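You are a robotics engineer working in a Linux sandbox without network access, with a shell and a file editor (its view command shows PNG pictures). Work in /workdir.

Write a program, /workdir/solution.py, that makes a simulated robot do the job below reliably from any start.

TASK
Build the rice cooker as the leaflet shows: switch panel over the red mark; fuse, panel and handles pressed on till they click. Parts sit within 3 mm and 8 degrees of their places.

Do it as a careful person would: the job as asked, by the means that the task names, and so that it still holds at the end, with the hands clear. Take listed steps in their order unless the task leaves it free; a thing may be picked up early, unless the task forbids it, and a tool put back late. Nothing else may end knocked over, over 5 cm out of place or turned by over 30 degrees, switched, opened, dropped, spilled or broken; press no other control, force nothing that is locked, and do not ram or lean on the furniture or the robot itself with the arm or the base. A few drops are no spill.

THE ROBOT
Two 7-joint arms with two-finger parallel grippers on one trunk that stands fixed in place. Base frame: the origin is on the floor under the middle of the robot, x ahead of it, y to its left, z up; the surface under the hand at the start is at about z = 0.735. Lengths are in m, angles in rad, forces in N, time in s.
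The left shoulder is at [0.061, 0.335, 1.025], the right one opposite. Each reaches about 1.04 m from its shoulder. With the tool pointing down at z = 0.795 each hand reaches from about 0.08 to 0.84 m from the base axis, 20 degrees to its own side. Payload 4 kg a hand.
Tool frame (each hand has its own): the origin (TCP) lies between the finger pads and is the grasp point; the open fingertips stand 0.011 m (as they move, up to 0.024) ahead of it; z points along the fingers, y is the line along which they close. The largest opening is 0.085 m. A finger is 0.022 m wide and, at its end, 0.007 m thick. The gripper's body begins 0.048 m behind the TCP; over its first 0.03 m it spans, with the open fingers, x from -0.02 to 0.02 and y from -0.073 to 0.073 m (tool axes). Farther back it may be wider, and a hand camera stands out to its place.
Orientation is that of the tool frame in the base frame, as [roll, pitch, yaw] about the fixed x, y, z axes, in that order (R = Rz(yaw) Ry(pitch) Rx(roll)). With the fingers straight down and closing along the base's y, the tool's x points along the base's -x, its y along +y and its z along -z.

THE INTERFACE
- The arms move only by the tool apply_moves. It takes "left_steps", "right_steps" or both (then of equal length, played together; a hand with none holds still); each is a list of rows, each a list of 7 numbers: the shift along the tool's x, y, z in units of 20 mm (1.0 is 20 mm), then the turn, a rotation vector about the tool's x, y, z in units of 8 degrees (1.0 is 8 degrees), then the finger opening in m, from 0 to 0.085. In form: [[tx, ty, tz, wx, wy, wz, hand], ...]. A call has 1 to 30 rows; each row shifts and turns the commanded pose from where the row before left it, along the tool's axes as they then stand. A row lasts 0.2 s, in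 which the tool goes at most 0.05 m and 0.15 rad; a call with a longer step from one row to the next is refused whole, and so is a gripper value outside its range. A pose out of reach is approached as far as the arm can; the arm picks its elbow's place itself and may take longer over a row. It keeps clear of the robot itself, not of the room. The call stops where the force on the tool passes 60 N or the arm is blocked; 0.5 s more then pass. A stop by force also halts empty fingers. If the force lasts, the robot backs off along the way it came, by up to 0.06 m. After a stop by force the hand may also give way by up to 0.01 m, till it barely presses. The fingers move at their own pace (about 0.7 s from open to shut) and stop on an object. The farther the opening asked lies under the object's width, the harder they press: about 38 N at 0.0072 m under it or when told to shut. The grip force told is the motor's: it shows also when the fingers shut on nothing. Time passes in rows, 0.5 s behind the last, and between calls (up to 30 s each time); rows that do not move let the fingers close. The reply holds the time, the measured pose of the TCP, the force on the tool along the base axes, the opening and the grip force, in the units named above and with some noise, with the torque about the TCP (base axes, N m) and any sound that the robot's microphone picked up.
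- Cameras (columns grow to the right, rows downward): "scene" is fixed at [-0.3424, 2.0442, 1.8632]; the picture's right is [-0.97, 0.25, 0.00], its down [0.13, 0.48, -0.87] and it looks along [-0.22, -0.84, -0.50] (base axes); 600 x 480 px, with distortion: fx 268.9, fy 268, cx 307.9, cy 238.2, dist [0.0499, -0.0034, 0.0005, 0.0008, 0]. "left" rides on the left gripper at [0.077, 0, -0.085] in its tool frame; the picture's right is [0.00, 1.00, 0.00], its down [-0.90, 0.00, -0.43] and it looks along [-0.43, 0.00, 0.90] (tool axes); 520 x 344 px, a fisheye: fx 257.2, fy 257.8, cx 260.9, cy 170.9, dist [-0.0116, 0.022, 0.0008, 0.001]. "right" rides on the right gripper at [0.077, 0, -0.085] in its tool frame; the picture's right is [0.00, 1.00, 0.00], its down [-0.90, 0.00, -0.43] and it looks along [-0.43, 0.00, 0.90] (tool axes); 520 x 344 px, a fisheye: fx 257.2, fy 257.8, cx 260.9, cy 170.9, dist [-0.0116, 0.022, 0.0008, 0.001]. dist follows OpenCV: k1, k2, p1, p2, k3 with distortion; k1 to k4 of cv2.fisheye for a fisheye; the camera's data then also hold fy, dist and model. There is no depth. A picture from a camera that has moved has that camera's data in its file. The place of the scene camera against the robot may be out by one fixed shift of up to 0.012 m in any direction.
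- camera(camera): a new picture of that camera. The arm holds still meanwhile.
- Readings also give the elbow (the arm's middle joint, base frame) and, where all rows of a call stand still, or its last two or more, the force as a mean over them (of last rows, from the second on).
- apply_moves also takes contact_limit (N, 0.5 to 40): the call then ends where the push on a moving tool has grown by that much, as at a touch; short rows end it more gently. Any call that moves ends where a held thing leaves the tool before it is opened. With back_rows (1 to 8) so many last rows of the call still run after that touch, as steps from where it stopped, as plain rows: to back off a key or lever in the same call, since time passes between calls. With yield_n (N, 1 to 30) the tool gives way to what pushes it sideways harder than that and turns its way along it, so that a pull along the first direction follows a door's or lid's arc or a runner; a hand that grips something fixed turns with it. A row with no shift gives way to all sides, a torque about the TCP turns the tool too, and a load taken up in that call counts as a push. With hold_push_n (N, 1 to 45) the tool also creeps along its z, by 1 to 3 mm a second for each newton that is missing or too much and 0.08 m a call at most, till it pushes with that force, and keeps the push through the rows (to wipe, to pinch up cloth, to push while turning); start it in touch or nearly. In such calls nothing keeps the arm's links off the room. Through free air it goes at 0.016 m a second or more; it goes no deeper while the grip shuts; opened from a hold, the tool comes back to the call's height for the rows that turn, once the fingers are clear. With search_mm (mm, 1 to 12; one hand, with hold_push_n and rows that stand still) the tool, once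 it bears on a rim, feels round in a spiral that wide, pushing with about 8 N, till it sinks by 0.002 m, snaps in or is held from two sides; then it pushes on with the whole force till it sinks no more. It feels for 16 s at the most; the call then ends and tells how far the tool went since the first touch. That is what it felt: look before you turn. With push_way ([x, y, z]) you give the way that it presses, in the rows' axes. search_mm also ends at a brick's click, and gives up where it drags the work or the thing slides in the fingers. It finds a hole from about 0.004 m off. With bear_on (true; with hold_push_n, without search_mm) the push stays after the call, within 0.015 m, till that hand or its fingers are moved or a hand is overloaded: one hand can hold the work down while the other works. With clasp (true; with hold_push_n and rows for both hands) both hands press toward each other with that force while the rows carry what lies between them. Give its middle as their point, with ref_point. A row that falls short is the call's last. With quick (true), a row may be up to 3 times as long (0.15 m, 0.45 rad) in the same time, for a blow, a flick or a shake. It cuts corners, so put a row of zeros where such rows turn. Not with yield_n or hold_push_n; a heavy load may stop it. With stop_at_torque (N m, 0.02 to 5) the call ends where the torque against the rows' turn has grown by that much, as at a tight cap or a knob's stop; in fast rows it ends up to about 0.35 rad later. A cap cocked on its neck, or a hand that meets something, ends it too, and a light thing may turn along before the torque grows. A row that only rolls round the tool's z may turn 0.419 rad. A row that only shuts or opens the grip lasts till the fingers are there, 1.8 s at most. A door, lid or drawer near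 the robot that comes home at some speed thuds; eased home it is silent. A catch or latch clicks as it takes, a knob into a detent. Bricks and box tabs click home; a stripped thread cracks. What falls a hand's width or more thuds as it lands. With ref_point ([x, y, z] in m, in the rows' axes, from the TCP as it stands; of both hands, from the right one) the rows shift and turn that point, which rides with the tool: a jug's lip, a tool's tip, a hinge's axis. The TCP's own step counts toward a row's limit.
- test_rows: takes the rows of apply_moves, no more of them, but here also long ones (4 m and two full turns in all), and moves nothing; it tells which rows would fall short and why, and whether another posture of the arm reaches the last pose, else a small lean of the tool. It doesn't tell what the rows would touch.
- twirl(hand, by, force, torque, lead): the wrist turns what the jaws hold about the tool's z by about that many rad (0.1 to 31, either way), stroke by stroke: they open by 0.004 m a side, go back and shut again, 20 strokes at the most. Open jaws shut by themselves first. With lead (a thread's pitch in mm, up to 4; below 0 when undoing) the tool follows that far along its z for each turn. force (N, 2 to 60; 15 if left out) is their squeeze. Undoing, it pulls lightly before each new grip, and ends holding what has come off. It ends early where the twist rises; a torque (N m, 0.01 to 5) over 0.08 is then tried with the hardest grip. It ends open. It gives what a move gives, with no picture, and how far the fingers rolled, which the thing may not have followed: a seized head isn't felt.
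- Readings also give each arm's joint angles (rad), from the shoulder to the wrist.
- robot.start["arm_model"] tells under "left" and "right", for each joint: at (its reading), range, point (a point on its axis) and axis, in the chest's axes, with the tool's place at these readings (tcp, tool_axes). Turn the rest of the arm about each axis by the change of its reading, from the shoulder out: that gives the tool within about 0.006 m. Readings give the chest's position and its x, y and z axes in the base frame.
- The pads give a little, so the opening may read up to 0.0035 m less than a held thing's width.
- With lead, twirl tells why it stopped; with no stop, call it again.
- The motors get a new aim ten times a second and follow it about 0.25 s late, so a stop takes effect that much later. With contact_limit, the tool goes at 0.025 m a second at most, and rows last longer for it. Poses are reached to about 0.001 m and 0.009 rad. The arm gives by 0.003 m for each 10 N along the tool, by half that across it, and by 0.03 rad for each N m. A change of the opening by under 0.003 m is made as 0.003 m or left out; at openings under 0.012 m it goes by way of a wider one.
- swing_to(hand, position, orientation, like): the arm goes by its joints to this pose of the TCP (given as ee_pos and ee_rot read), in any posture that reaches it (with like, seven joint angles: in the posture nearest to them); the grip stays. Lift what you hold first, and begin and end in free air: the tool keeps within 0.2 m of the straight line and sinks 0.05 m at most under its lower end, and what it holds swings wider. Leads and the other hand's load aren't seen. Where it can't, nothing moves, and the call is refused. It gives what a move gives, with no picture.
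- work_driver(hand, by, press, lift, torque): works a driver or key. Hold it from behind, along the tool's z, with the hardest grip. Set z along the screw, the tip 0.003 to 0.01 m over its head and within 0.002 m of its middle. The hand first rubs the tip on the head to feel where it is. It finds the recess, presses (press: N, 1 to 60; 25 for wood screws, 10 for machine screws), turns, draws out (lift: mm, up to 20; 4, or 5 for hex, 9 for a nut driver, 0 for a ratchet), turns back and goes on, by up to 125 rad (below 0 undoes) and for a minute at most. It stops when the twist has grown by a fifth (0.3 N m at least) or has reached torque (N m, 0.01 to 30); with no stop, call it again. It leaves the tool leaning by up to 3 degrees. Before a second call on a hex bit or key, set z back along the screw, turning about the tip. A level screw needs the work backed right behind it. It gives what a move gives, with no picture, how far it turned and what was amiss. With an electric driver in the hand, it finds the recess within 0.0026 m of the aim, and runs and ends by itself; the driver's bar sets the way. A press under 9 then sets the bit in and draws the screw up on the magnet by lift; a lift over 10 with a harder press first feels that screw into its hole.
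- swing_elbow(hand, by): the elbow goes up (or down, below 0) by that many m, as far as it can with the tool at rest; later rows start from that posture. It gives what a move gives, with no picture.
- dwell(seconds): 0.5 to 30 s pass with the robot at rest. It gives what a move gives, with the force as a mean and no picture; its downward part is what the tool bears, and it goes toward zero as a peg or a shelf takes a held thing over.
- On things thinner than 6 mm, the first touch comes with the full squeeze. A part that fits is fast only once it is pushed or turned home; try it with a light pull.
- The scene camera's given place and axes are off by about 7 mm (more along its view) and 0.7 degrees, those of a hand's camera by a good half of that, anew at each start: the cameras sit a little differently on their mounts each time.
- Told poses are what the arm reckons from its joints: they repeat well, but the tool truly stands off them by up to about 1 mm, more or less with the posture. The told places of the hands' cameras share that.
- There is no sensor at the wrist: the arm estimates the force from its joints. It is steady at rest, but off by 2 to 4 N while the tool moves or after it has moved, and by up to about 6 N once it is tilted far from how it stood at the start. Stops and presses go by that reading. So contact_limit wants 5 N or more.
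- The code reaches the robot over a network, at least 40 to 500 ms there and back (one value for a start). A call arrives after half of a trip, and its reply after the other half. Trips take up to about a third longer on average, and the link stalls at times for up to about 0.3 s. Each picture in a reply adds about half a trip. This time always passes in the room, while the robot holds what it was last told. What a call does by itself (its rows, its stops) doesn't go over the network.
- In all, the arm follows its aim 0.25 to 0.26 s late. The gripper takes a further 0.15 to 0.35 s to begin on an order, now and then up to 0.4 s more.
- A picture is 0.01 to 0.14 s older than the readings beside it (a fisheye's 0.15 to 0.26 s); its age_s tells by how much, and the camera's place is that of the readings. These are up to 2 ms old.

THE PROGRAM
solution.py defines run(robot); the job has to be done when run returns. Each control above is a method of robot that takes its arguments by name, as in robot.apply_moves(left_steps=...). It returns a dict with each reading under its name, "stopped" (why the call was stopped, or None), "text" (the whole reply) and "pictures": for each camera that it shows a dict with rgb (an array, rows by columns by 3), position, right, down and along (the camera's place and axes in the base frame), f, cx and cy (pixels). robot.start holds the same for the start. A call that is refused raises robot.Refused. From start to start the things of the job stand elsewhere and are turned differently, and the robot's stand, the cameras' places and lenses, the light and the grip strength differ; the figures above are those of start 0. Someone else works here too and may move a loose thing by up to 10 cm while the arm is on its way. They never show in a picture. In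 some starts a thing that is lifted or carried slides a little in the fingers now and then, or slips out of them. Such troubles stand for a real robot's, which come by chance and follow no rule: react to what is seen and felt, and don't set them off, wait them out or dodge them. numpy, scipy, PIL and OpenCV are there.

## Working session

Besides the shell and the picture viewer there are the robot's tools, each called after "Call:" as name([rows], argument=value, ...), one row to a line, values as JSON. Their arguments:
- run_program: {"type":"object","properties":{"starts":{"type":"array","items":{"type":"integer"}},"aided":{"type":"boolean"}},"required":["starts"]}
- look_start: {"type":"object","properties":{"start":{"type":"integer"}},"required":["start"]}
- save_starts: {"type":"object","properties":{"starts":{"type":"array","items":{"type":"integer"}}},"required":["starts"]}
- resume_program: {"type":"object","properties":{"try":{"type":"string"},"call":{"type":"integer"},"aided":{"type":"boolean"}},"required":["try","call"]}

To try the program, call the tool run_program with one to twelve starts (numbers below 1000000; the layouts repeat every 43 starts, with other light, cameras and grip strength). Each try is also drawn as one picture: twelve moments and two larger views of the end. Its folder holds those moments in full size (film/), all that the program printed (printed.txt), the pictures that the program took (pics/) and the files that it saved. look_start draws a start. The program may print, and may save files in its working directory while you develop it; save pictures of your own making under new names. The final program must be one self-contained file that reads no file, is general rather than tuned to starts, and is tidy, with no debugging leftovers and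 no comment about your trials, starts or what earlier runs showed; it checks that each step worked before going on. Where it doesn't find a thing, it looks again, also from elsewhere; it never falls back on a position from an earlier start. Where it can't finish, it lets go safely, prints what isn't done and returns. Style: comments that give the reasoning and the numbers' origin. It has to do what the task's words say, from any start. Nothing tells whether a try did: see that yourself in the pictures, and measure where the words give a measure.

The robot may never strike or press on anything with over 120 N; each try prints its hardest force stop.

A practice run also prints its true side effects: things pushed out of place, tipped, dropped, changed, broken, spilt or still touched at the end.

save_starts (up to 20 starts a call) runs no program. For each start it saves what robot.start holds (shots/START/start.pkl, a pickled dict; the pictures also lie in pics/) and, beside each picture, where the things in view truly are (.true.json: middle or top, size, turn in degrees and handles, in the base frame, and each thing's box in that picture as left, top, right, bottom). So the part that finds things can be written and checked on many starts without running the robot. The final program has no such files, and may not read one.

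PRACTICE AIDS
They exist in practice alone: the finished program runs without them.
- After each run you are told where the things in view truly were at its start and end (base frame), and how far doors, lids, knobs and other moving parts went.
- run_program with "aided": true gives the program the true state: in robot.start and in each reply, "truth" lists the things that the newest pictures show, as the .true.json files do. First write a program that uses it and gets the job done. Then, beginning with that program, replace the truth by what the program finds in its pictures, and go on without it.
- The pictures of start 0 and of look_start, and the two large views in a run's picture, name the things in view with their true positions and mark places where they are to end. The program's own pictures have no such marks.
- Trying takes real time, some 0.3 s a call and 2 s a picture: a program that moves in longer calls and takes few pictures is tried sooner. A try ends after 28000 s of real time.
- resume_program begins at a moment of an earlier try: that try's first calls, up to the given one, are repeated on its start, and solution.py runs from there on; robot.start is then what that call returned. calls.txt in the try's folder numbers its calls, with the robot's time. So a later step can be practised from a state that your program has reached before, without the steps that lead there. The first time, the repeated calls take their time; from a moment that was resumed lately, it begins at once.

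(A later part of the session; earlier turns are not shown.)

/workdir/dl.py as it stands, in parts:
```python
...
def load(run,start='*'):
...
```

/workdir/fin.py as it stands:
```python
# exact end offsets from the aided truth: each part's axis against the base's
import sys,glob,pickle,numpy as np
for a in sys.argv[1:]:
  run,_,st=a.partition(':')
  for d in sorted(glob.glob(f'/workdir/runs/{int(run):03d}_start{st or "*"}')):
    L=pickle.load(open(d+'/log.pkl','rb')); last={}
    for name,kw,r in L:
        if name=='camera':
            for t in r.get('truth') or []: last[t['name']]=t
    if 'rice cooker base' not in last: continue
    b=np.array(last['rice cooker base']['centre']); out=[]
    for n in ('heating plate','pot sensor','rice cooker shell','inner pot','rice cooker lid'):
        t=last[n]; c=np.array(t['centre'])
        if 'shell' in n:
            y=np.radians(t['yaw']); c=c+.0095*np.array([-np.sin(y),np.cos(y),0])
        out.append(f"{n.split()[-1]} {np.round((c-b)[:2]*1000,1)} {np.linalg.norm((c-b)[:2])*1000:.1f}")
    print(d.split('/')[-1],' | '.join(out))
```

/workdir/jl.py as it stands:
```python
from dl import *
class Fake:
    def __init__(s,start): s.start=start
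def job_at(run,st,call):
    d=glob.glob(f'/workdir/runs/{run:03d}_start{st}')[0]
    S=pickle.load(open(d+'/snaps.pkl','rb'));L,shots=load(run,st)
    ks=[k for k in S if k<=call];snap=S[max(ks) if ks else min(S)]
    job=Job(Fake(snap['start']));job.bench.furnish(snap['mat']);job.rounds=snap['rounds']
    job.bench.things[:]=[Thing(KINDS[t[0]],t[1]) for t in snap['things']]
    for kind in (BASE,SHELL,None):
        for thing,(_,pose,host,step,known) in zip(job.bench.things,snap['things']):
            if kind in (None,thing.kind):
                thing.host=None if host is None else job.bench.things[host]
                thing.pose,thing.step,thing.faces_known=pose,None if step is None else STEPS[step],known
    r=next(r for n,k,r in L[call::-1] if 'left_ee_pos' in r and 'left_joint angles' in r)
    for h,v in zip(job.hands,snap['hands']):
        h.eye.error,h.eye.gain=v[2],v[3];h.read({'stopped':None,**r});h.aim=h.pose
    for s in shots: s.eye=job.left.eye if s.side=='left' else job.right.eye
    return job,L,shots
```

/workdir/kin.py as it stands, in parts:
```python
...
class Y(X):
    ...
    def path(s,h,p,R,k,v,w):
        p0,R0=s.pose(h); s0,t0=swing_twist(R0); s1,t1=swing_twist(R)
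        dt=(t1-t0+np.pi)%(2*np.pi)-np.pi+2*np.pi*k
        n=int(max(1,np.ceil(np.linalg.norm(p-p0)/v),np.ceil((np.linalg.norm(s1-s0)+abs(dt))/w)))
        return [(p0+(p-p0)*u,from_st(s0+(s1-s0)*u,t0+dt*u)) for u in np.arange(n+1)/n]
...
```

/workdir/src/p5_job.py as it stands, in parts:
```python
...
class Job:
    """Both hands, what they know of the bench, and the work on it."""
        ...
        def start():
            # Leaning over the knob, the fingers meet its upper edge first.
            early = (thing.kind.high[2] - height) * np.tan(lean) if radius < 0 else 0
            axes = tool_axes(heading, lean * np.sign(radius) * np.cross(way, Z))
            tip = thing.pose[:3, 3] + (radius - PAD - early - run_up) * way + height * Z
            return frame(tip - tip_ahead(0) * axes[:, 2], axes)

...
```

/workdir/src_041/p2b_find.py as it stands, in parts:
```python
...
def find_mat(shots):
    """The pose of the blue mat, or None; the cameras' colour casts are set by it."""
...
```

Call:
save_starts(starts=[1052,1053,1054,1055,1056,1057,1058,1059,1060,1061,1062,1063,1064,1065,1066,1067,1075,1076,1077,1078])

```text
shots/1052: start.pkl, pics/000_scene.true.json, pics/000_right.true.json, pics/000_left.true.json
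shots/1053: start.pkl, pics/000_scene.true.json, pics/000_right.true.json, pics/000_left.true.json
shots/1054: start.pkl, pics/000_scene.true.json, pics/000_right.true.json, pics/000_left.true.json
shots/1055: start.pkl, pics/000_scene.true.json, pics/000_right.true.json, pics/000_left.true.json
shots/1056: start.pkl, pics/000_scene.true.json, pics/000_right.true.json, pics/000_left.true.json
shots/1057: start.pkl, pics/000_scene.true.json, pics/000_right.true.json, pics/000_left.true.json
shots/1058: start.pkl, pics/000_scene.true.json, pics/000_right.true.json, pics/000_left.true.json
shots/1059: start.pkl, pics/000_scene.true.json, pics/000_right.true.json, pics/000_left.true.json
shots/1060: start.pkl, pics/000_scene.true.json, pics/000_right.true.json, pics/000_left.true.json
shots/1061: start.pkl, pics/000_scene.true.json, pics/000_right.true.json, pics/000_left.true.json
shots/1062: start.pkl, pics/000_scene.true.json, pics/000_right.true.json, pics/000_left.true.json
shots/1063: start.pkl, pics/000_scene.true.json, pics/000_right.true.json, pics/000_left.true.json
shots/1064: start.pkl, pics/000_scene.true.json, pics/000_right.true.json, pics/000_left.true.json
shots/1065: start.pkl, pics/000_scene.true.json, pics/000_right.true.json, pics/000_left.true.json
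shots/1066: start.pkl, pics/000_scene.true.json, pics/000_right.true.json, pics/000_left.true.json
shots/1067: start.pkl, pics/000_scene.true.json, pics/000_right.true.json, pics/000_left.true.json
shots/1075: start.pkl, pics/000_scene.true.json, pics/000_right.true.json, pics/000_left.true.json
shots/1076: start.pkl, pics/000_scene.true.json, pics/000_right.true.json, pics/000_left.true.json
shots/1077: start.pkl, pics/000_scene.true.json, pics/000_right.true.json, pics/000_left.true.json
shots/1078: start.pkl, pics/000_scene.true.json, pics/000_right.true.json, pics/000_left.true.json
```

```bash
cd /workdir && cat > t100.py <<'EOF'
from jl import *
import os
S={}
for d in sorted(glob.glob('runs/0[2-9]?_*')):
    if not os.path.exists(d+'/log.pkl'): continue
    st=int(d.split('start')[1])
    if st in S: continue
    L=pickle.load(open(d+'/log.pkl','rb'))
    if L[0][2].get('time_s',0)>0: continue
    S[st]=L[0][2]
for f in glob.glob('shots/*/start.pkl'):
    st=int(f.split('/')[1]); S.setdefault(st,pickle.load(open(f,'rb')))
pickle.dump(S,open('/tmp/starts.pkl','wb'))
print(len(S))
for s in('left','right'):
    P=np.array([r[s+'_ee_pos'] for r in S.values()]); A=np.array([r[s+'_joint angles'] for r in S.values()])
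    print(s,np.percentile(P,[0,5,50,95,100],axis=0).round(3).T.tolist()); print(np.percentile(A,[0,2,50,98,100],axis=0).round(2).T.tolist())
    print(np.percentile([Rotation.from_euler('xyz',r[s+'_ee_rot']).as_matrix()[2,2] for r in S.values()],[0,100]))
C=np.array([r['chest position'] for r in S.values()]);print(C.min(0),C.max(0))
M={}
for st,r in sorted(S.items()):
    job=Job(Fake(r)); m=find_mat([h.shot for h in job.hands])
    M.setdefault(st%43,[]).append((st,None if m is None else (*np.round(m[:2,3]*1000).astype(int).tolist(),round(np.degrees(np.arctan2(m[1,0],m[0,0]))))))
for k,v in sorted(M.items()):
    vals=np.array([x for _,x in v if x]); med=np.median(vals,0)
    bad=[(st,x) for st,x in v if x is None or np.abs(np.array(x)-med).max()>15 or abs(x[2])>2]
    print(k,len(v),med,bad)
EOF
python t100.py
```

```text
174
left [[0.374, 0.376, 0.511, 0.537, 0.543], [-0.009, 0.032, 0.105, 0.178, 0.557], [0.974, 0.977, 1.022, 1.076, 1.084]]
[[-0.28, -0.16, 0.16, 0.75, 0.89], [0.28, 0.31, 0.5, 0.64, 0.69], [-1.08, -0.81, -0.5, 0.01, 0.6], [0.83, 0.97, 1.36, 1.53, 1.56], [-0.25, -0.0, 0.23, 0.4, 0.61], [1.21, 1.23, 1.37, 1.59, 1.66], [-2.42, 2.27, 2.47, 2.62, 2.64]]
[-1. -1.]
right [[0.341, 0.446, 0.493, 0.545, 0.576], [-0.496, -0.414, -0.347, -0.249, -0.193], [0.974, 0.98, 1.03, 1.079, 1.084]]
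[[-1.83, -0.57, 0.51, 1.02, 1.07], [-0.59, 0.29, 0.46, 0.68, 0.73], [-1.19, -1.04, 0.92, 1.49, 1.59], [1.31, 1.33, 1.51, 1.66, 1.93], [-0.68, -0.66, -0.36, 0.47, 0.51], [1.22, 1.24, 1.39, 1.55, 1.57], [-2.8, -2.78, -2.63, 2.84, 2.89]]
[-1. -1.]
[-0.0003 -0.0003  1.0244] [0.0003 0.0002 1.0251]
0 8 [ 620. -110.    0.] []
1 9 [ 615. -110.    0.] []
2 8 [ 620.  -107.5    0. ] []
3 7 [ 620. -105.    0.] []
4 7 [ 670. -155.    0.] []
5 7 [ 620. -110.    0.] []
6 7 [ 620. -110.    0.] []
7 6 [ 617.5 -107.5    0. ] []
8 6 [ 665.  -107.5    0. ] []
9 6 [ 617.5 -110.     0. ] []
10 7 [ 615. -105.    0.] []
11 6 [ 620.  -107.5    0. ] []
12 5 [ 670. -155.    0.] []
13 6 [ 667.5 -105.     0. ] []
14 5 [ 620. -210.    0.] []
15 7 [ 620. -110.    0.] []
16 7 [ 620. -105.    0.] []
17 6 [ 665. -110.    0.] []
18 6 [ 617.5 -110.     0. ] []
19 6 [ 617.5 -110.     0. ] []
20 3 [ 615. -110.    0.] []
21 3 [ 720. -155.    0.] []
22 3 [ 615. -110.    0.] []
23 3 [ 620. -110.    0.] []
24 3 [ 615. -105.    0.] []
25 3 [ 620. -110.    0.] []
26 3 [ 620. -110.    0.] []
27 3 [ 620. -110.    0.] []
28 3 [ 620. -110.    0.] []
29 3 [ 620. -110.    0.] []
30 2 [ 617.5 -105.     0. ] []
31 2 [ 615. -105.    0.] []
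32 2 [ 670. -205.    0.] []
33 2 [ 665.  -107.5    0. ] []
34 2 [ 617.5 -110.     0. ] []
35 2 [ 615. -105.    0.] []
```

Call:
run_program(starts=[288,289,290,291,292,293,301,302,303,304,305,306], aided=true)

```text
start 288: the program ran to its end; ended at 1340 s after 691 calls; force stops 0; side effects: none; picture: runs/049_start288/film.png
truly, at the start (base frame, m): rice cooker base middle [0.628, -0.088, 0.748], turned -88.0 degrees; ceramic post middle [0.477, 0.027, 0.746], turned 109.0 degrees; ceramic post middle [0.405, -0.096, 0.746], turned 71.0 degrees; ceramic post middle [0.758, -0.198, 0.746], turned 149.0 degrees; switch arm middle [0.413, -0.184, 0.739], turned -172.0 degrees; sensor spring middle [0.596, -0.225, 0.741], turned -3.0 degrees; heating plate middle [0.368, 0.079, 0.745], turned -67.0 degrees; pot sensor middle [0.544, 0.067, 0.743], turned 35.0 degrees; rice cooker shell middle [0.679, 0.159, 0.785], turned -94.0 degrees; inner pot middle [0.692, -0.384, 0.78], turned -88.0 degrees; rice cooker lid middle [0.469, -0.375, 0.756], turned 137.0 degrees; switch panel middle [0.495, -0.183, 0.743], turned -155.0 degrees; side handle middle [0.5, -0.109, 0.744], turned -78.0 degrees; side handle middle [0.698, -0.219, 0.744], turned 72.0 degrees; steel thumb nut middle [0.48, 0.313, 0.741], turned -90.0 degrees; steel thumb nut middle [0.535, 0.313, 0.741], turned -90.0 degrees
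truly, at the end (base frame, m): rice cooker base middle [0.629, -0.088, 0.748], turned -88.0 degrees; heating plate middle [0.629, -0.087, 0.764], turned -89.0 degrees; pot sensor middle [0.629, -0.088, 0.771], turned 35.0 degrees; rice cooker shell middle [0.621, -0.088, 0.801], turned -89.0 degrees; inner pot middle [0.629, -0.088, 0.818], turned -89.0 degrees; rice cooker lid middle [0.63, -0.088, 0.877], turned 138.0 degrees; switch panel middle [0.538, -0.089, 0.787], turned -89.0 degrees; side handle middle [0.629, 0.006, 0.83], turned 92.0 degrees; motor end bell middle [0.525, 0.393, 0.754], turned 0.0 degrees; motor stator middle [0.525, 0.478, 0.753], turned 0.0 degrees; front fan guard middle [0.7, 0.371, 0.754], turned 0.0 degrees; motor rotor middle [0.755, 0.508, 0.8], turned -90.0 degrees; guard cap middle [0.755, 0.581, 0.742], turned -90.0 degrees
end 691 1339 left 0

start 289: the program ran to its end; ended at 1382 s after 756 calls; force stops 0; side effects: none; picture: runs/049_start289/film.png
truly, at the start (base frame, m): rice cooker base middle [0.634, -0.075, 0.748], turned -90.0 degrees; ceramic post middle [0.449, 0.045, 0.746], turned -25.0 degrees; ceramic post middle [0.382, -0.005, 0.746], turned 176.0 degrees; ceramic post middle [0.422, -0.003, 0.746], turned 8.0 degrees; switch arm middle [0.354, -0.134, 0.739], turned -122.0 degrees; heating plate middle [0.431, 0.188, 0.745], turned 24.0 degrees; pot sensor middle [0.758, -0.185, 0.743], turned 157.0 degrees; rice cooker shell middle [0.673, 0.145, 0.785], turned -94.0 degrees; inner pot middle [0.693, -0.334, 0.78], turned -89.0 degrees; rice cooker lid middle [0.501, -0.349, 0.756], turned -1.0 degrees; thermal fuse middle [0.758, -0.042, 0.743], turned -106.0 degrees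; switch panel middle [0.495, -0.125, 0.743], turned -38.0 degrees; side handle middle [0.523, 0.012, 0.744], turned -2.0 degrees; side handle middle [0.522, -0.23, 0.744], turned 174.0 degrees; steel thumb nut middle [0.535, 0.313, 0.741], turned -90.0 degrees; steel thumb nut middle [0.48, 0.313, 0.741], turned -90.0 degrees
truly, at the end (base frame, m): rice cooker base middle [0.634, -0.075, 0.748], turned -90.0 degrees; heating plate middle [0.636, -0.074, 0.764], turned 31.0 degrees; rice cooker shell middle [0.626, -0.074, 0.801], turned -90.0 degrees; inner pot middle [0.636, -0.074, 0.818], turned -88.0 degrees; rice cooker lid middle [0.636, -0.075, 0.877], turned 0.0 degrees; switch panel middle [0.544, -0.075, 0.787], turned -90.0 degrees; motor end bell middle [0.525, 0.393, 0.754], turned 0.0 degrees; motor stator middle [0.525, 0.478, 0.753], turned 0.0 degrees; steel thumb nut middle [0.535, 0.313, 0.741], turned -90.0 degrees; front fan guard middle [0.7, 0.371, 0.754], turned 0.0 degrees; motor rotor middle [0.755, 0.508, 0.8], turned -90.0 degrees; guard cap middle [0.755, 0.581, 0.742], turned -90.0 degrees
end 756 1382 left 0

start 290: the program ran to its end; ended at 1699 s after 824 calls; force stops 0; side effects: none; picture: runs/049_start290/film.png
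truly, at the start (base frame, m): rice cooker base middle [0.697, -0.194, 0.748], turned -90.0 degrees; ceramic post middle [0.524, -0.288, 0.746], turned 123.0 degrees; ceramic post middle [0.545, -0.248, 0.746], turned -114.0 degrees; ceramic post middle [0.557, -0.285, 0.746], turned -89.0 degrees; switch arm middle [0.429, -0.255, 0.739], turned -17.0 degrees; sensor spring middle [0.819, -0.207, 0.741], turned -37.0 degrees; heating plate middle [0.514, 0.061, 0.745], turned 162.0 degrees; pot sensor middle [0.734, -0.309, 0.743], turned -5.0 degrees; rice cooker shell middle [0.721, 0.028, 0.785], turned -101.0 degrees; inner pot middle [0.757, -0.447, 0.78], turned -90.0 degrees; rice cooker lid middle [0.568, -0.482, 0.756], turned -93.0 degrees; thermal fuse middle [0.455, -0.183, 0.741], turned -121.0 degrees; switch panel middle [0.807, -0.318, 0.743], turned 88.0 degrees; side handle middle [0.561, -0.148, 0.744], turned -63.0 degrees; side handle middle [0.582, -0.337, 0.744], turned 7.0 degrees; steel thumb nut middle [0.53, 0.213, 0.741], turned -90.0 degrees
truly, at the end (base frame, m): rice cooker base middle [0.697, -0.194, 0.748], turned -90.0 degrees; heating plate middle [0.698, -0.194, 0.764], turned 149.0 degrees; pot sensor middle [0.698, -0.194, 0.771], turned -4.0 degrees; rice cooker shell middle [0.689, -0.193, 0.801], turned -91.0 degrees; inner pot middle [0.698, -0.193, 0.818], turned -91.0 degrees; rice cooker lid middle [0.699, -0.193, 0.877], turned -94.0 degrees; switch panel middle [0.607, -0.192, 0.787], turned -90.0 degrees; side handle middle [0.7, -0.099, 0.83], turned -90.0 degrees; side handle middle [0.697, -0.288, 0.83], turned 87.0 degrees; motor end bell middle [0.575, 0.293, 0.754], turned 0.0 degrees; motor stator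 middle [0.575, 0.378, 0.753], turned 0.0 degrees; front fan guard middle [0.75, 0.271, 0.754], turned 0.0 degrees; motor rotor middle [0.805, 0.408, 0.8], turned -90.0 degrees; guard cap middle [0.805, 0.481, 0.742], turned -90.0 degrees
end 824 1699 left 0

start 291: the program ran to its end; ended at 1402 s after 743 calls; force stops 0; side effects: none; picture: runs/049_start291/film.png
truly, at the start (base frame, m): rice cooker base middle [0.651, -0.086, 0.748], turned -94.0 degrees; ceramic post middle [0.458, -0.049, 0.746], turned -49.0 degrees; ceramic post middle [0.763, -0.009, 0.746], turned -122.0 degrees; switch arm middle [0.45, -0.227, 0.739], turned -35.0 degrees; sensor spring middle [0.661, -0.253, 0.741], turned -129.0 degrees; heating plate middle [0.559, 0.114, 0.745], turned 141.0 degrees; pot sensor middle [0.789, -0.234, 0.743], turned -125.0 degrees; rice cooker shell middle [0.751, 0.13, 0.785], turned -90.0 degrees; inner pot middle [0.757, -0.365, 0.78], turned -94.0 degrees; rice cooker lid middle [0.526, -0.398, 0.756], turned -140.0 degrees; thermal fuse middle [0.731, -0.222, 0.741], turned -162.0 degrees; switch panel middle [0.571, -0.233, 0.743], turned -171.0 degrees; side handle middle [0.506, -0.15, 0.744], turned -118.0 degrees; side handle middle [0.516, -0.05, 0.744], turned -123.0 degrees; steel thumb nut middle [0.53, 0.313, 0.741], turned -90.0 degrees; steel thumb nut middle [0.585, 0.313, 0.741], turned -90.0 degrees
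truly, at the end (base frame, m): rice cooker base middle [0.652, -0.085, 0.748], turned -94.0 degrees; rice cooker shell middle [0.643, -0.084, 0.801], turned -94.0 degrees; inner pot middle [0.653, -0.086, 0.818], turned -98.0 degrees; rice cooker lid middle [0.653, -0.085, 0.877], turned -144.0 degrees; switch panel middle [0.561, -0.078, 0.787], turned -94.0 degrees; motor end bell middle [0.575, 0.393, 0.754], turned 0.0 degrees; motor stator middle [0.575, 0.478, 0.753], turned 0.0 degrees; front fan guard middle [0.75, 0.371, 0.754], turned 0.0 degrees; motor rotor middle [0.805, 0.508, 0.8], turned -90.0 degrees; guard cap middle [0.805, 0.581, 0.742], turned -90.0 degrees
end 743 1402 left 0

start 292: the program ran to its end; ended at 1275 s after 756 calls; force stops 0; side effects: none; picture: runs/049_start292/film.png
truly, at the start (base frame, m): rice cooker base middle [0.614, -0.117, 0.748], turned -95.0 degrees; ceramic post middle [0.462, 0.09, 0.746], turned 117.0 degrees; ceramic post middle [0.65, -0.247, 0.746], turned 55.0 degrees; ceramic post middle [0.509, 0.053, 0.746], turned -149.0 degrees; switch arm middle [0.467, -0.202, 0.739], turned 79.0 degrees; sensor spring middle [0.737, -0.195, 0.741], turned 5.0 degrees; heating plate middle [0.363, 0.096, 0.745], turned -100.0 degrees; pot sensor middle [0.746, -0.118, 0.743], turned 67.0 degrees; rice cooker shell middle [0.688, 0.147, 0.785], turned -88.0 degrees; inner pot middle [0.696, -0.365, 0.78], turned -78.0 degrees; rice cooker lid middle [0.483, -0.351, 0.756], turned -61.0 degrees; switch panel middle [0.468, -0.073, 0.743], turned -3.0 degrees; side handle middle [0.461, -0.144, 0.744], turned -52.0 degrees; side handle middle [0.391, -0.063, 0.744], turned -112.0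 degrees; steel thumb nut middle [0.535, 0.313, 0.741], turned -90.0 degrees; steel thumb nut middle [0.48, 0.313, 0.741], turned -90.0 degrees
truly, at the end (base frame, m): rice cooker base middle [0.615, -0.118, 0.748], turned -95.0 degrees; rice cooker shell middle [0.607, -0.117, 0.801], turned -96.0 degrees; inner pot middle [0.616, -0.118, 0.818], turned -83.0 degrees; rice cooker lid middle [0.615, -0.118, 0.877], turned -67.0 degrees; switch panel middle [0.525, -0.108, 0.787], turned -96.0 degrees; side handle middle [0.606, -0.212, 0.83], turned -96.0 degrees; motor end bell middle [0.525, 0.393, 0.754], turned 0.0 degrees; motor stator middle [0.525, 0.478, 0.753], turned 0.0 degrees; front fan guard middle [0.7, 0.371, 0.754], turned 0.0 degrees; motor rotor middle [0.755, 0.508, 0.8], turned -90.0 degrees; guard cap middle [0.755, 0.581, 0.742], turned -90.0 degrees
end 756 1275 left 0

start 293: the program ran to its end; ended at 1676 s after 886 calls; force stops 0; side effects: none; picture: runs/049_start293/film.png
truly, at the start (base frame, m): rice cooker base middle [0.619, -0.088, 0.748], turned -87.0 degrees; ceramic post middle [0.506, -0.197, 0.746], turned -71.0 degrees; ceramic post middle [0.403, -0.208, 0.746], turned -91.0 degrees; ceramic post middle [0.466, -0.219, 0.746], turned -25.0 degrees; switch arm middle [0.446, -0.127, 0.739], turned -127.0 degrees; sensor spring middle [0.692, -0.202, 0.741], turned -21.0 degrees; heating plate middle [0.496, 0.094, 0.745], turned -110.0 degrees; pot sensor middle [0.75, -0.208, 0.743], turned 81.0 degrees; rice cooker shell middle [0.701, 0.13, 0.785], turned -90.0 degrees; inner pot middle [0.703, -0.374, 0.78], turned -82.0 degrees; rice cooker lid middle [0.495, -0.397, 0.756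], turned -61.0 degrees; thermal fuse middle [0.471, 0.224, 0.741], turned 40.0 degrees; switch panel middle [0.614, -0.235, 0.743], turned 165.0 degrees; side handle middle [0.375, 0.123, 0.744], turned -63.0 degrees; side handle middle [0.37, -0.054, 0.744], turned -17.0 degrees; steel thumb nut middle [0.48, 0.313, 0.741], turned -90.0 degrees
truly, at the end (base frame, m): rice cooker base middle [0.62, -0.087, 0.748], turned -86.0 degrees; heating plate middle [0.62, -0.087, 0.764], turned -86.0 degrees; pot sensor middle [0.621, -0.087, 0.771], turned 86.0 degrees; rice cooker shell middle [0.611, -0.088, 0.801], turned -87.0 degrees; inner pot middle [0.62, -0.088, 0.818], turned -67.0 degrees; rice cooker lid middle [0.62, -0.088, 0.877], turned -57.0 degrees; switch panel middle [0.529, -0.093, 0.787], turned -85.0 degrees; side handle middle [0.614, 0.007, 0.83], turned -86.0 degrees; side handle middle [0.626, -0.182, 0.83], turned -87.0 degrees; motor end bell middle [0.525, 0.393, 0.754], turned 0.0 degrees; motor stator middle [0.525, 0.478, 0.753], turned 0.0 degrees; steel thumb nut middle [0.48, 0.313, 0.741], turned -90.0 degrees; steel thumb nut middle [0.535, 0.313, 0.741], turned -90.0 degrees; front fan guard middle [0.7, 0.371, 0.754], turned 0.0 degrees; motor rotor middle [0.755, 0.508, 0.8], turned -90.0 degrees; guard cap middle [0.755, 0.581, 0.742], turned -90.0 degrees
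end 886 1676 left 0

start 301: the program ran to its end; ended at 1217 s after 715 calls; force stops 0; side effects: none; picture: runs/049_start301/film.png
truly, at the start (base frame, m): rice cooker base middle [0.624, -0.098, 0.748], turned -98.0 degrees; ceramic post middle [0.381, 0.036, 0.746], turned 8.0 degrees; ceramic post middle [0.437, 0.021, 0.746], turned 138.0 degrees; ceramic post middle [0.517, -0.238, 0.746], turned 51.0 degrees; switch arm middle [0.391, -0.163, 0.739], turned -162.0 degrees; sensor spring middle [0.651, -0.224, 0.741], turned 68.0 degrees; heating plate middle [0.386, 0.161, 0.745], turned -135.0 degrees; pot sensor middle [0.754, -0.191, 0.743], turned -153.0 degrees; rice cooker shell middle [0.608, 0.115, 0.785], turned -89.0 degrees; inner pot middle [0.715, -0.36, 0.78], turned -90.0 degrees; rice cooker lid middle [0.464, -0.358, 0.756], turned -97.0 degrees; thermal fuse middle [0.753, -0.069, 0.741], turned 67.0 degrees; switch panel middle [0.482, -0.07, 0.743], turned -115.0 degrees; side handle middle [0.373, -0.073, 0.744], turned -145.0 degrees; side handle middle [0.595, -0.263, 0.744], turned -42.0 degrees; steel thumb nut middle [0.48, 0.313, 0.741], turned -90.0 degrees
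truly, at the end (base frame, m): rice cooker base middle [0.625, -0.098, 0.748], turned -98.0 degrees; heating plate middle [0.626, -0.098, 0.764], turned -97.0 degrees; pot sensor middle [0.626, -0.098, 0.771], turned -145.0 degrees; rice cooker shell middle [0.617, -0.097, 0.801], turned -97.0 degrees; inner pot middle [0.626, -0.098, 0.818], turned -97.0 degrees; rice cooker lid middle [0.627, -0.099, 0.877], turned -104.0 degrees; switch panel middle [0.535, -0.087, 0.787], turned -97.0 degrees; side handle middle [0.638, -0.004, 0.83], turned -97.0 degrees; side handle middle [0.615, -0.192, 0.83], turned -98.0 degrees; motor end bell middle [0.525, 0.393, 0.754], turned 0.0 degrees; motor stator middle [0.525, 0.478, 0.753], turned 0.0 degrees; front fan guard middle [0.7, 0.371, 0.754], turned 0.0 degrees; motor rotor middle [0.755, 0.508, 0.8], turned -90.0 degrees; guard cap middle [0.755, 0.581, 0.742], turned -90.0 degrees
end 715 1217 left 0

start 302: the program ran to its end; ended at 1263 s after 710 calls; force stops 0; side effects: none; picture: runs/049_start302/film.png
truly, at the start (base frame, m): rice cooker base middle [0.595, -0.163, 0.748], turned 1.0 degrees; ceramic post middle [0.392, -0.032, 0.746], turned 78.0 degrees; ceramic post middle [0.69, -0.047, 0.746], turned 53.0 degrees; ceramic post middle [0.366, -0.095, 0.746], turned 35.0 degrees; switch arm middle [0.547, 0.071, 0.739], turned -54.0 degrees; sensor spring middle [0.592, -0.04, 0.741], turned 89.0 degrees; heating plate middle [0.406, 0.203, 0.745], turned -178.0 degrees; pot sensor middle [0.446, -0.092, 0.743], turned 178.0 degrees; rice cooker shell middle [0.701, 0.13, 0.785], turned -90.0 degrees; inner pot middle [0.707, -0.377, 0.78], turned -94.0 degrees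; rice cooker lid middle [0.525, -0.355, 0.756], turned -94.0 degrees; thermal fuse middle [0.743, -0.124, 0.741], turned -143.0 degrees; switch panel middle [0.738, -0.236, 0.743], turned -87.0 degrees; side handle middle [0.464, -0.222, 0.744], turned 87.0 degrees; side handle middle [0.506, 0.007, 0.744], turned 104.0 degrees; steel thumb nut middle [0.535, 0.313, 0.741], turned -90.0 degrees
truly, at the end (base frame, m): rice cooker base middle [0.596, -0.163, 0.748], turned 1.0 degrees; heating plate middle [0.596, -0.162, 0.764], turned -118.0 degrees; pot sensor middle [0.596, -0.162, 0.771], turned -176.0 degrees; rice cooker shell middle [0.596, -0.171, 0.801], turned 2.0 degrees; inner pot middle [0.595, -0.162, 0.818], turned -85.0 degrees; rice cooker lid middle [0.595, -0.162, 0.877], turned -92.0 degrees; switch panel middle [0.6, -0.253, 0.787], turned 3.0 degrees; side handle middle [0.69, -0.158, 0.83], turned 2.0 degrees; side handle middle [0.501, -0.166, 0.83], turned -178.0 degrees; motor end bell middle [0.525, 0.393, 0.754], turned 0.0 degrees; motor stator middle [0.525, 0.478, 0.753], turned 0.0 degrees; steel thumb nut middle [0.48, 0.313, 0.741], turned -90.0 degrees; spacer sleeve middle [0.48, 0.543, 0.741], turned -90.0 degrees; steel thumb nut middle [0.535, 0.313, 0.741], turned -90.0 degrees; front fan guard middle [0.7, 0.371, 0.754], turned 0.0 degrees; motor rotor middle [0.755, 0.508, 0.8], turned -90.0 degrees
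end 710 1263 left 0

start 303: the program ran to its end; ended at 1628 s after 807 calls; force stops 0; side effects: none; picture: runs/049_start303/film.png
truly, at the start (base frame, m): rice cooker base middle [0.635, -0.089, 0.748], turned -86.0 degrees; ceramic post middle [0.405, 0.075, 0.746], turned 158.0 degrees; ceramic post middle [0.752, -0.171, 0.746], turned 128.0 degrees; ceramic post middle [0.775, -0.043, 0.746], turned -128.0 degrees; switch arm middle [0.49, -0.24, 0.739], turned -1.0 degrees; sensor spring middle [0.683, -0.223, 0.741], turned 172.0 degrees; heating plate middle [0.471, 0.179, 0.745], turned -178.0 degrees; pot sensor middle [0.373, -0.185, 0.743], turned -18.0 degrees; rice cooker shell middle [0.675, 0.123, 0.785], turned -88.0 degrees; inner pot middle [0.715, -0.383, 0.78], turned -90.0 degrees; rice cooker lid middle [0.466, -0.403, 0.756], turned 152.0 degrees; thermal fuse middle [0.447, 0.047, 0.741], turned -175.0 degrees; switch panel middle [0.547, -0.223, 0.743], turned -95.0 degrees; side handle middle [0.751, -0.247, 0.744], turned -133.0 degrees; side handle middle [0.44, -0.153, 0.744], turned 139.0 degrees; steel thumb nut middle [0.535, 0.313, 0.741], turned -90.0 degrees
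truly, at the end (base frame, m): rice cooker base middle [0.636, -0.088, 0.748], turned -87.0 degrees; heating plate middle [0.637, -0.088, 0.764], turned 154.0 degrees; pot sensor middle [0.637, -0.088, 0.771], turned -13.0 degrees; rice cooker shell middle [0.629, -0.088, 0.801], turned -86.0 degrees; inner pot middle [0.638, -0.088, 0.818], turned -86.0 degrees; rice cooker lid middle [0.638, -0.089, 0.877], turned 156.0 degrees; switch panel middle [0.546, -0.094, 0.787], turned -86.0 degrees; side handle middle [0.644, -0.182, 0.83], turned -87.0 degrees; side handle middle [0.632, 0.007, 0.83], turned 94.0 degrees; motor end bell middle [0.525, 0.393, 0.754], turned 0.0 degrees; motor stator middle [0.525, 0.478, 0.753], turned 0.0 degrees; front fan guard middle [0.7, 0.371, 0.754], turned 0.0 degrees; motor rotor middle [0.755, 0.508, 0.8], turned -90.0 degrees; guard cap middle [0.755, 0.581, 0.742], turned -90.0 degrees
end 807 1628 left 0

start 304: the program ran to its end; ended at 1147 s after 631 calls; force stops 0; side effects: none; picture: runs/049_start304/film.png
truly, at the start (base frame, m): rice cooker base middle [0.605, -0.081, 0.748], turned -96.0 degrees; ceramic post middle [0.447, -0.101, 0.746], turned 25.0 degrees; ceramic post middle [0.332, -0.259, 0.746], turned 54.0 degrees; ceramic post middle [0.48, -0.181, 0.746], turned 170.0 degrees; switch arm middle [0.358, -0.116, 0.739], turned -62.0 degrees; sensor spring middle [0.683, -0.25, 0.741], turned 24.0 degrees; heating plate middle [0.342, 0.119, 0.745], turned 111.0 degrees; pot sensor middle [0.433, -0.219, 0.743], turned 137.0 degrees; rice cooker shell middle [0.685, 0.155, 0.785], turned -82.0 degrees; inner pot middle [0.711, -0.359, 0.78], turned -89.0 degrees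; rice cooker lid middle [0.528, -0.36, 0.756], turned -90.0 degrees; thermal fuse middle [0.732, -0.108, 0.741], turned -44.0 degrees; switch panel middle [0.658, -0.202, 0.763], turned 2.0 degrees; side handle middle [0.732, -0.18, 0.744], turned -162.0 degrees; side handle middle [0.547, -0.218, 0.744], turned -99.0 degrees; steel thumb nut middle [0.535, 0.313, 0.741], turned -90.0 degrees
truly, at the end (base frame, m): rice cooker base middle [0.606, -0.081, 0.748], turned -96.0 degrees; switch arm middle [0.579, -0.078, 0.747], turned -96.0 degrees; heating plate middle [0.607, -0.08, 0.764], turned 144.0 degrees; pot sensor middle [0.606, -0.08, 0.771], turned 132.0 degrees; rice cooker shell middle [0.598, -0.079, 0.801], turned -97.0 degrees; inner pot middle [0.607, -0.081, 0.818], turned -95.0 degrees; rice cooker lid middle [0.608, -0.08, 0.877], turned -97.0 degrees; switch panel middle [0.517, -0.07, 0.787], turned -96.0 degrees; side handle middle [0.618, 0.014, 0.83], turned 83.0 degrees; side handle middle [0.597, -0.174, 0.83], turned -97.0 degrees; motor end bell middle [0.525, 0.393, 0.754], turned 0.0 degrees; motor stator middle [0.525, 0.478, 0.753], turned 0.0 degrees; steel thumb nut middle [0.48, 0.313, 0.741], turned -90.0 degrees; steel thumb nut middle [0.535, 0.313, 0.741], turned -90.0 degrees; front fan guard middle [0.7, 0.371, 0.754], turned 0.0 degrees; motor rotor middle [0.755, 0.508, 0.8], turned -90.0 degrees
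end 631 1147 left 0

start 305: the program ran to its end; ended at 1412 s after 809 calls; force stops 0; side effects: none; picture: runs/049_start305/film.png
truly, at the start (base frame, m): rice cooker base middle [0.659, -0.142, 0.748], turned -96.0 degrees; ceramic post middle [0.605, -0.006, 0.746], turned 8.0 degrees; ceramic post middle [0.523, -0.006, 0.746], turned -91.0 degrees; ceramic post middle [0.455, -0.049, 0.746], turned -43.0 degrees; switch arm middle [0.44, -0.19, 0.739], turned -30.0 degrees; heating plate middle [0.508, 0.125, 0.745], turned -146.0 degrees; pot sensor middle [0.81, -0.294, 0.743], turned 108.0 degrees; rice cooker shell middle [0.751, 0.08, 0.785], turned -90.0 degrees; inner pot middle [0.738, -0.427, 0.78], turned -95.0 degrees; rice cooker lid middle [0.463, -0.388, 0.756], turned -139.0 degrees; thermal fuse middle [0.799, -0.066, 0.741], turned -113.0 degrees; switch panel middle [0.517, -0.215, 0.743], turned 54.0 degrees; side handle middle [0.527, -0.118, 0.744], turned -25.0 degrees; side handle middle [0.732, -0.288, 0.744], turned 139.0 degrees; steel thumb nut middle [0.53, 0.263, 0.741], turned -90.0 degrees; steel thumb nut middle [0.585, 0.263, 0.741], turned -90.0 degrees
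truly, at the end (base frame, m): rice cooker base middle [0.66, -0.142, 0.748], turned -96.0 degrees; rice cooker shell middle [0.651, -0.14, 0.801], turned -98.0 degrees; inner pot middle [0.66, -0.141, 0.818], turned -88.0 degrees; rice cooker lid middle [0.66, -0.141, 0.877], turned -132.0 degrees; switch panel middle [0.569, -0.129, 0.787], turned -97.0 degrees; side handle middle [0.647, -0.235, 0.83], turned -98.0 degrees; motor end bell middle [0.575, 0.343, 0.754], turned 0.0 degrees; motor stator middle [0.575, 0.428, 0.753], turned 0.0 degrees; front fan guard middle [0.75, 0.321, 0.754], turned 0.0 degrees; motor rotor middle [0.805, 0.458, 0.8], turned -90.0 degrees; guard cap middle [0.805, 0.531, 0.742], turned -90.0 degrees
end 809 1412 left 0

start 306: the program ran to its end; ended at 1646 s after 820 calls; force stops 0; side effects: none; picture: runs/049_start306/film.png
truly, at the start (base frame, m): rice cooker base middle [0.605, -0.099, 0.748], turned -90.0 degrees; ceramic post middle [0.44, -0.114, 0.746], turned 84.0 degrees; ceramic post middle [0.575, -0.228, 0.746], turned 152.0 degrees; ceramic post middle [0.45, 0.055, 0.746], turned 47.0 degrees; switch arm middle [0.364, -0.139, 0.739], turned 24.0 degrees; sensor spring middle [0.724, -0.015, 0.741], turned -44.0 degrees; heating plate middle [0.445, 0.185, 0.745], turned -67.0 degrees; rice cooker shell middle [0.693, 0.14, 0.785], turned -92.0 degrees; inner pot middle [0.708, -0.368, 0.78], turned -91.0 degrees; rice cooker lid middle [0.354, -0.35, 0.756], turned 92.0 degrees; thermal fuse middle [0.536, 0.035, 0.741], turned 4.0 degrees; switch panel middle [0.72, -0.236, 0.743], turned 137.0 degrees; side handle middle [0.435, -0.018, 0.744], turned 13.0 degrees;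 side handle middle [0.508, -0.222, 0.744], turned -63.0 degrees; steel thumb nut middle [0.48, 0.313, 0.741], turned -90.0 degrees; steel thumb nut middle [0.535, 0.313, 0.741], turned -90.0 degrees
truly, at the end (base frame, m): rice cooker base middle [0.606, -0.098, 0.748], turned -90.0 degrees; heating plate middle [0.606, -0.098, 0.764], turned -91.0 degrees; rice cooker shell middle [0.598, -0.098, 0.801], turned -91.0 degrees; inner pot middle [0.607, -0.097, 0.818], turned -92.0 degrees; rice cooker lid middle [0.607, -0.098, 0.877], turned 91.0 degrees; switch panel middle [0.515, -0.096, 0.787], turned -91.0 degrees; side handle middle [0.609, -0.003, 0.83], turned 91.0 degrees; motor end bell middle [0.525, 0.393, 0.754], turned 0.0 degrees; motor stator middle [0.525, 0.478, 0.753], turned 0.0 degrees; steel thumb nut middle [0.48, 0.313, 0.741], turned -90.0 degrees; steel thumb nut middle [0.535, 0.313, 0.741], turned -90.0 degrees; front fan guard middle [0.7, 0.371, 0.754], turned 0.0 degrees; motor rotor middle [0.755, 0.508, 0.8], turned -90.0 degrees; guard cap middle [0.755, 0.581, 0.742], turned -90.0 degrees
end 820 1646 left 0
```

```bash
cd /workdir; python fin.py 47 | sed 's/\[[^]]*\]//g'; grep "limber\|looking again\|pluck\|Not m" runs/047_*/dev.txt | cut -c10-140
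```

```text
grep: runs/047_*/dev.txt: No such file or directory
```

```bash
cd /workdir && python fin.py 49 | tail -40; grep -c "looking again" runs/049_*/dev.txt; ls runs | tail -15; wc -l src/*.py
```

```text
049_start288 plate [0. 1.] 1.0 | sensor [0. 0.] 0.0 | shell [1.5 0.2] 1.5 | pot [0. 0.] 0.0 | lid [1. 0.] 1.0
049_start289 plate [2. 1.] 2.2 | sensor [1. 1.] 1.4 | shell [1.5 1. ] 1.8 | pot [2. 1.] 2.2 | lid [2. 0.] 2.0
049_start290 plate [1. 0.] 1.0 | sensor [1. 0.] 1.0 | shell [1.5 0.8] 1.7 | pot [1. 1.] 1.4 | lid [2. 1.] 2.2
049_start291 plate [0. 0.] 0.0 | sensor [1. 0.] 1.0 | shell [0.5 0.3] 0.6 | pot [ 1. -1.] 1.4 | lid [1. 0.] 1.0
049_start292 plate [1. 0.] 1.0 | sensor [2. 0.] 2.0 | shell [1.4 0. ] 1.4 | pot [1. 0.] 1.0 | lid [0. 0.] 0.0
049_start293 plate [0. 0.] 0.0 | sensor [1. 0.] 1.0 | shell [ 0.5 -0.5] 0.7 | pot [ 0. -1.] 1.0 | lid [ 0. -1.] 1.0
049_start301 plate [1. 0.] 1.0 | sensor [1. 0.] 1.0 | shell [ 1.4 -0.2] 1.4 | pot [1. 0.] 1.0 | lid [ 2. -1.] 2.2
049_start302 plate [0. 1.] 1.0 | sensor [0. 1.] 1.0 | shell [-0.3  1.5] 1.5 | pot [-1.  1.] 1.4 | lid [-1.  1.] 1.4
049_start303 plate [1. 0.] 1.0 | sensor [1. 0.] 1.0 | shell [2.5 0.7] 2.6 | pot [2. 0.] 2.0 | lid [ 2. -1.] 2.2
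049_start304 plate [1. 1.] 1.4 | sensor [0. 1.] 1.0 | shell [1.4 0.8] 1.7 | pot [1. 0.] 1.0 | lid [2. 1.] 2.2
049_start305 plate [0. 0.] 0.0 | sensor [-1.  0.] 1.0 | shell [0.4 0.7] 0.8 | pot [0. 1.] 1.0 | lid [0. 1.] 1.0
049_start306 plate [0. 0.] 0.0 | sensor [1. 0.] 1.0 | shell [ 1.5 -0.2] 1.5 | pot [1. 1.] 1.4 | lid [1. 0.] 1.0
runs/049_start288/dev.txt:1
runs/049_start289/dev.txt:0
runs/049_start290/dev.txt:2
runs/049_start291/dev.txt:0
runs/049_start292/dev.txt:1
runs/049_start293/dev.txt:2
runs/049_start301/dev.txt:1
runs/049_start302/dev.txt:1
runs/049_start303/dev.txt:1
runs/049_start304/dev.txt:0
runs/049_start305/dev.txt:1
runs/049_start306/dev.txt:4
045_start287
046_start264
046_start286
049_start288
049_start289
049_start290
049_start291
049_start292
049_start293
049_start301
049_start302
049_start303
049_start304
049_start305
049_start306
   158 src/dev.py
    83 src/p0_head.py
   404 src/p1_shapes.py
   253 src/p2_vision.py
   254 src/p2b_find.py
   224 src/p3_arm.py
   421 src/p4_plan.py
   726 src/p5_job.py
    10 src/x.py
  2533 total
```

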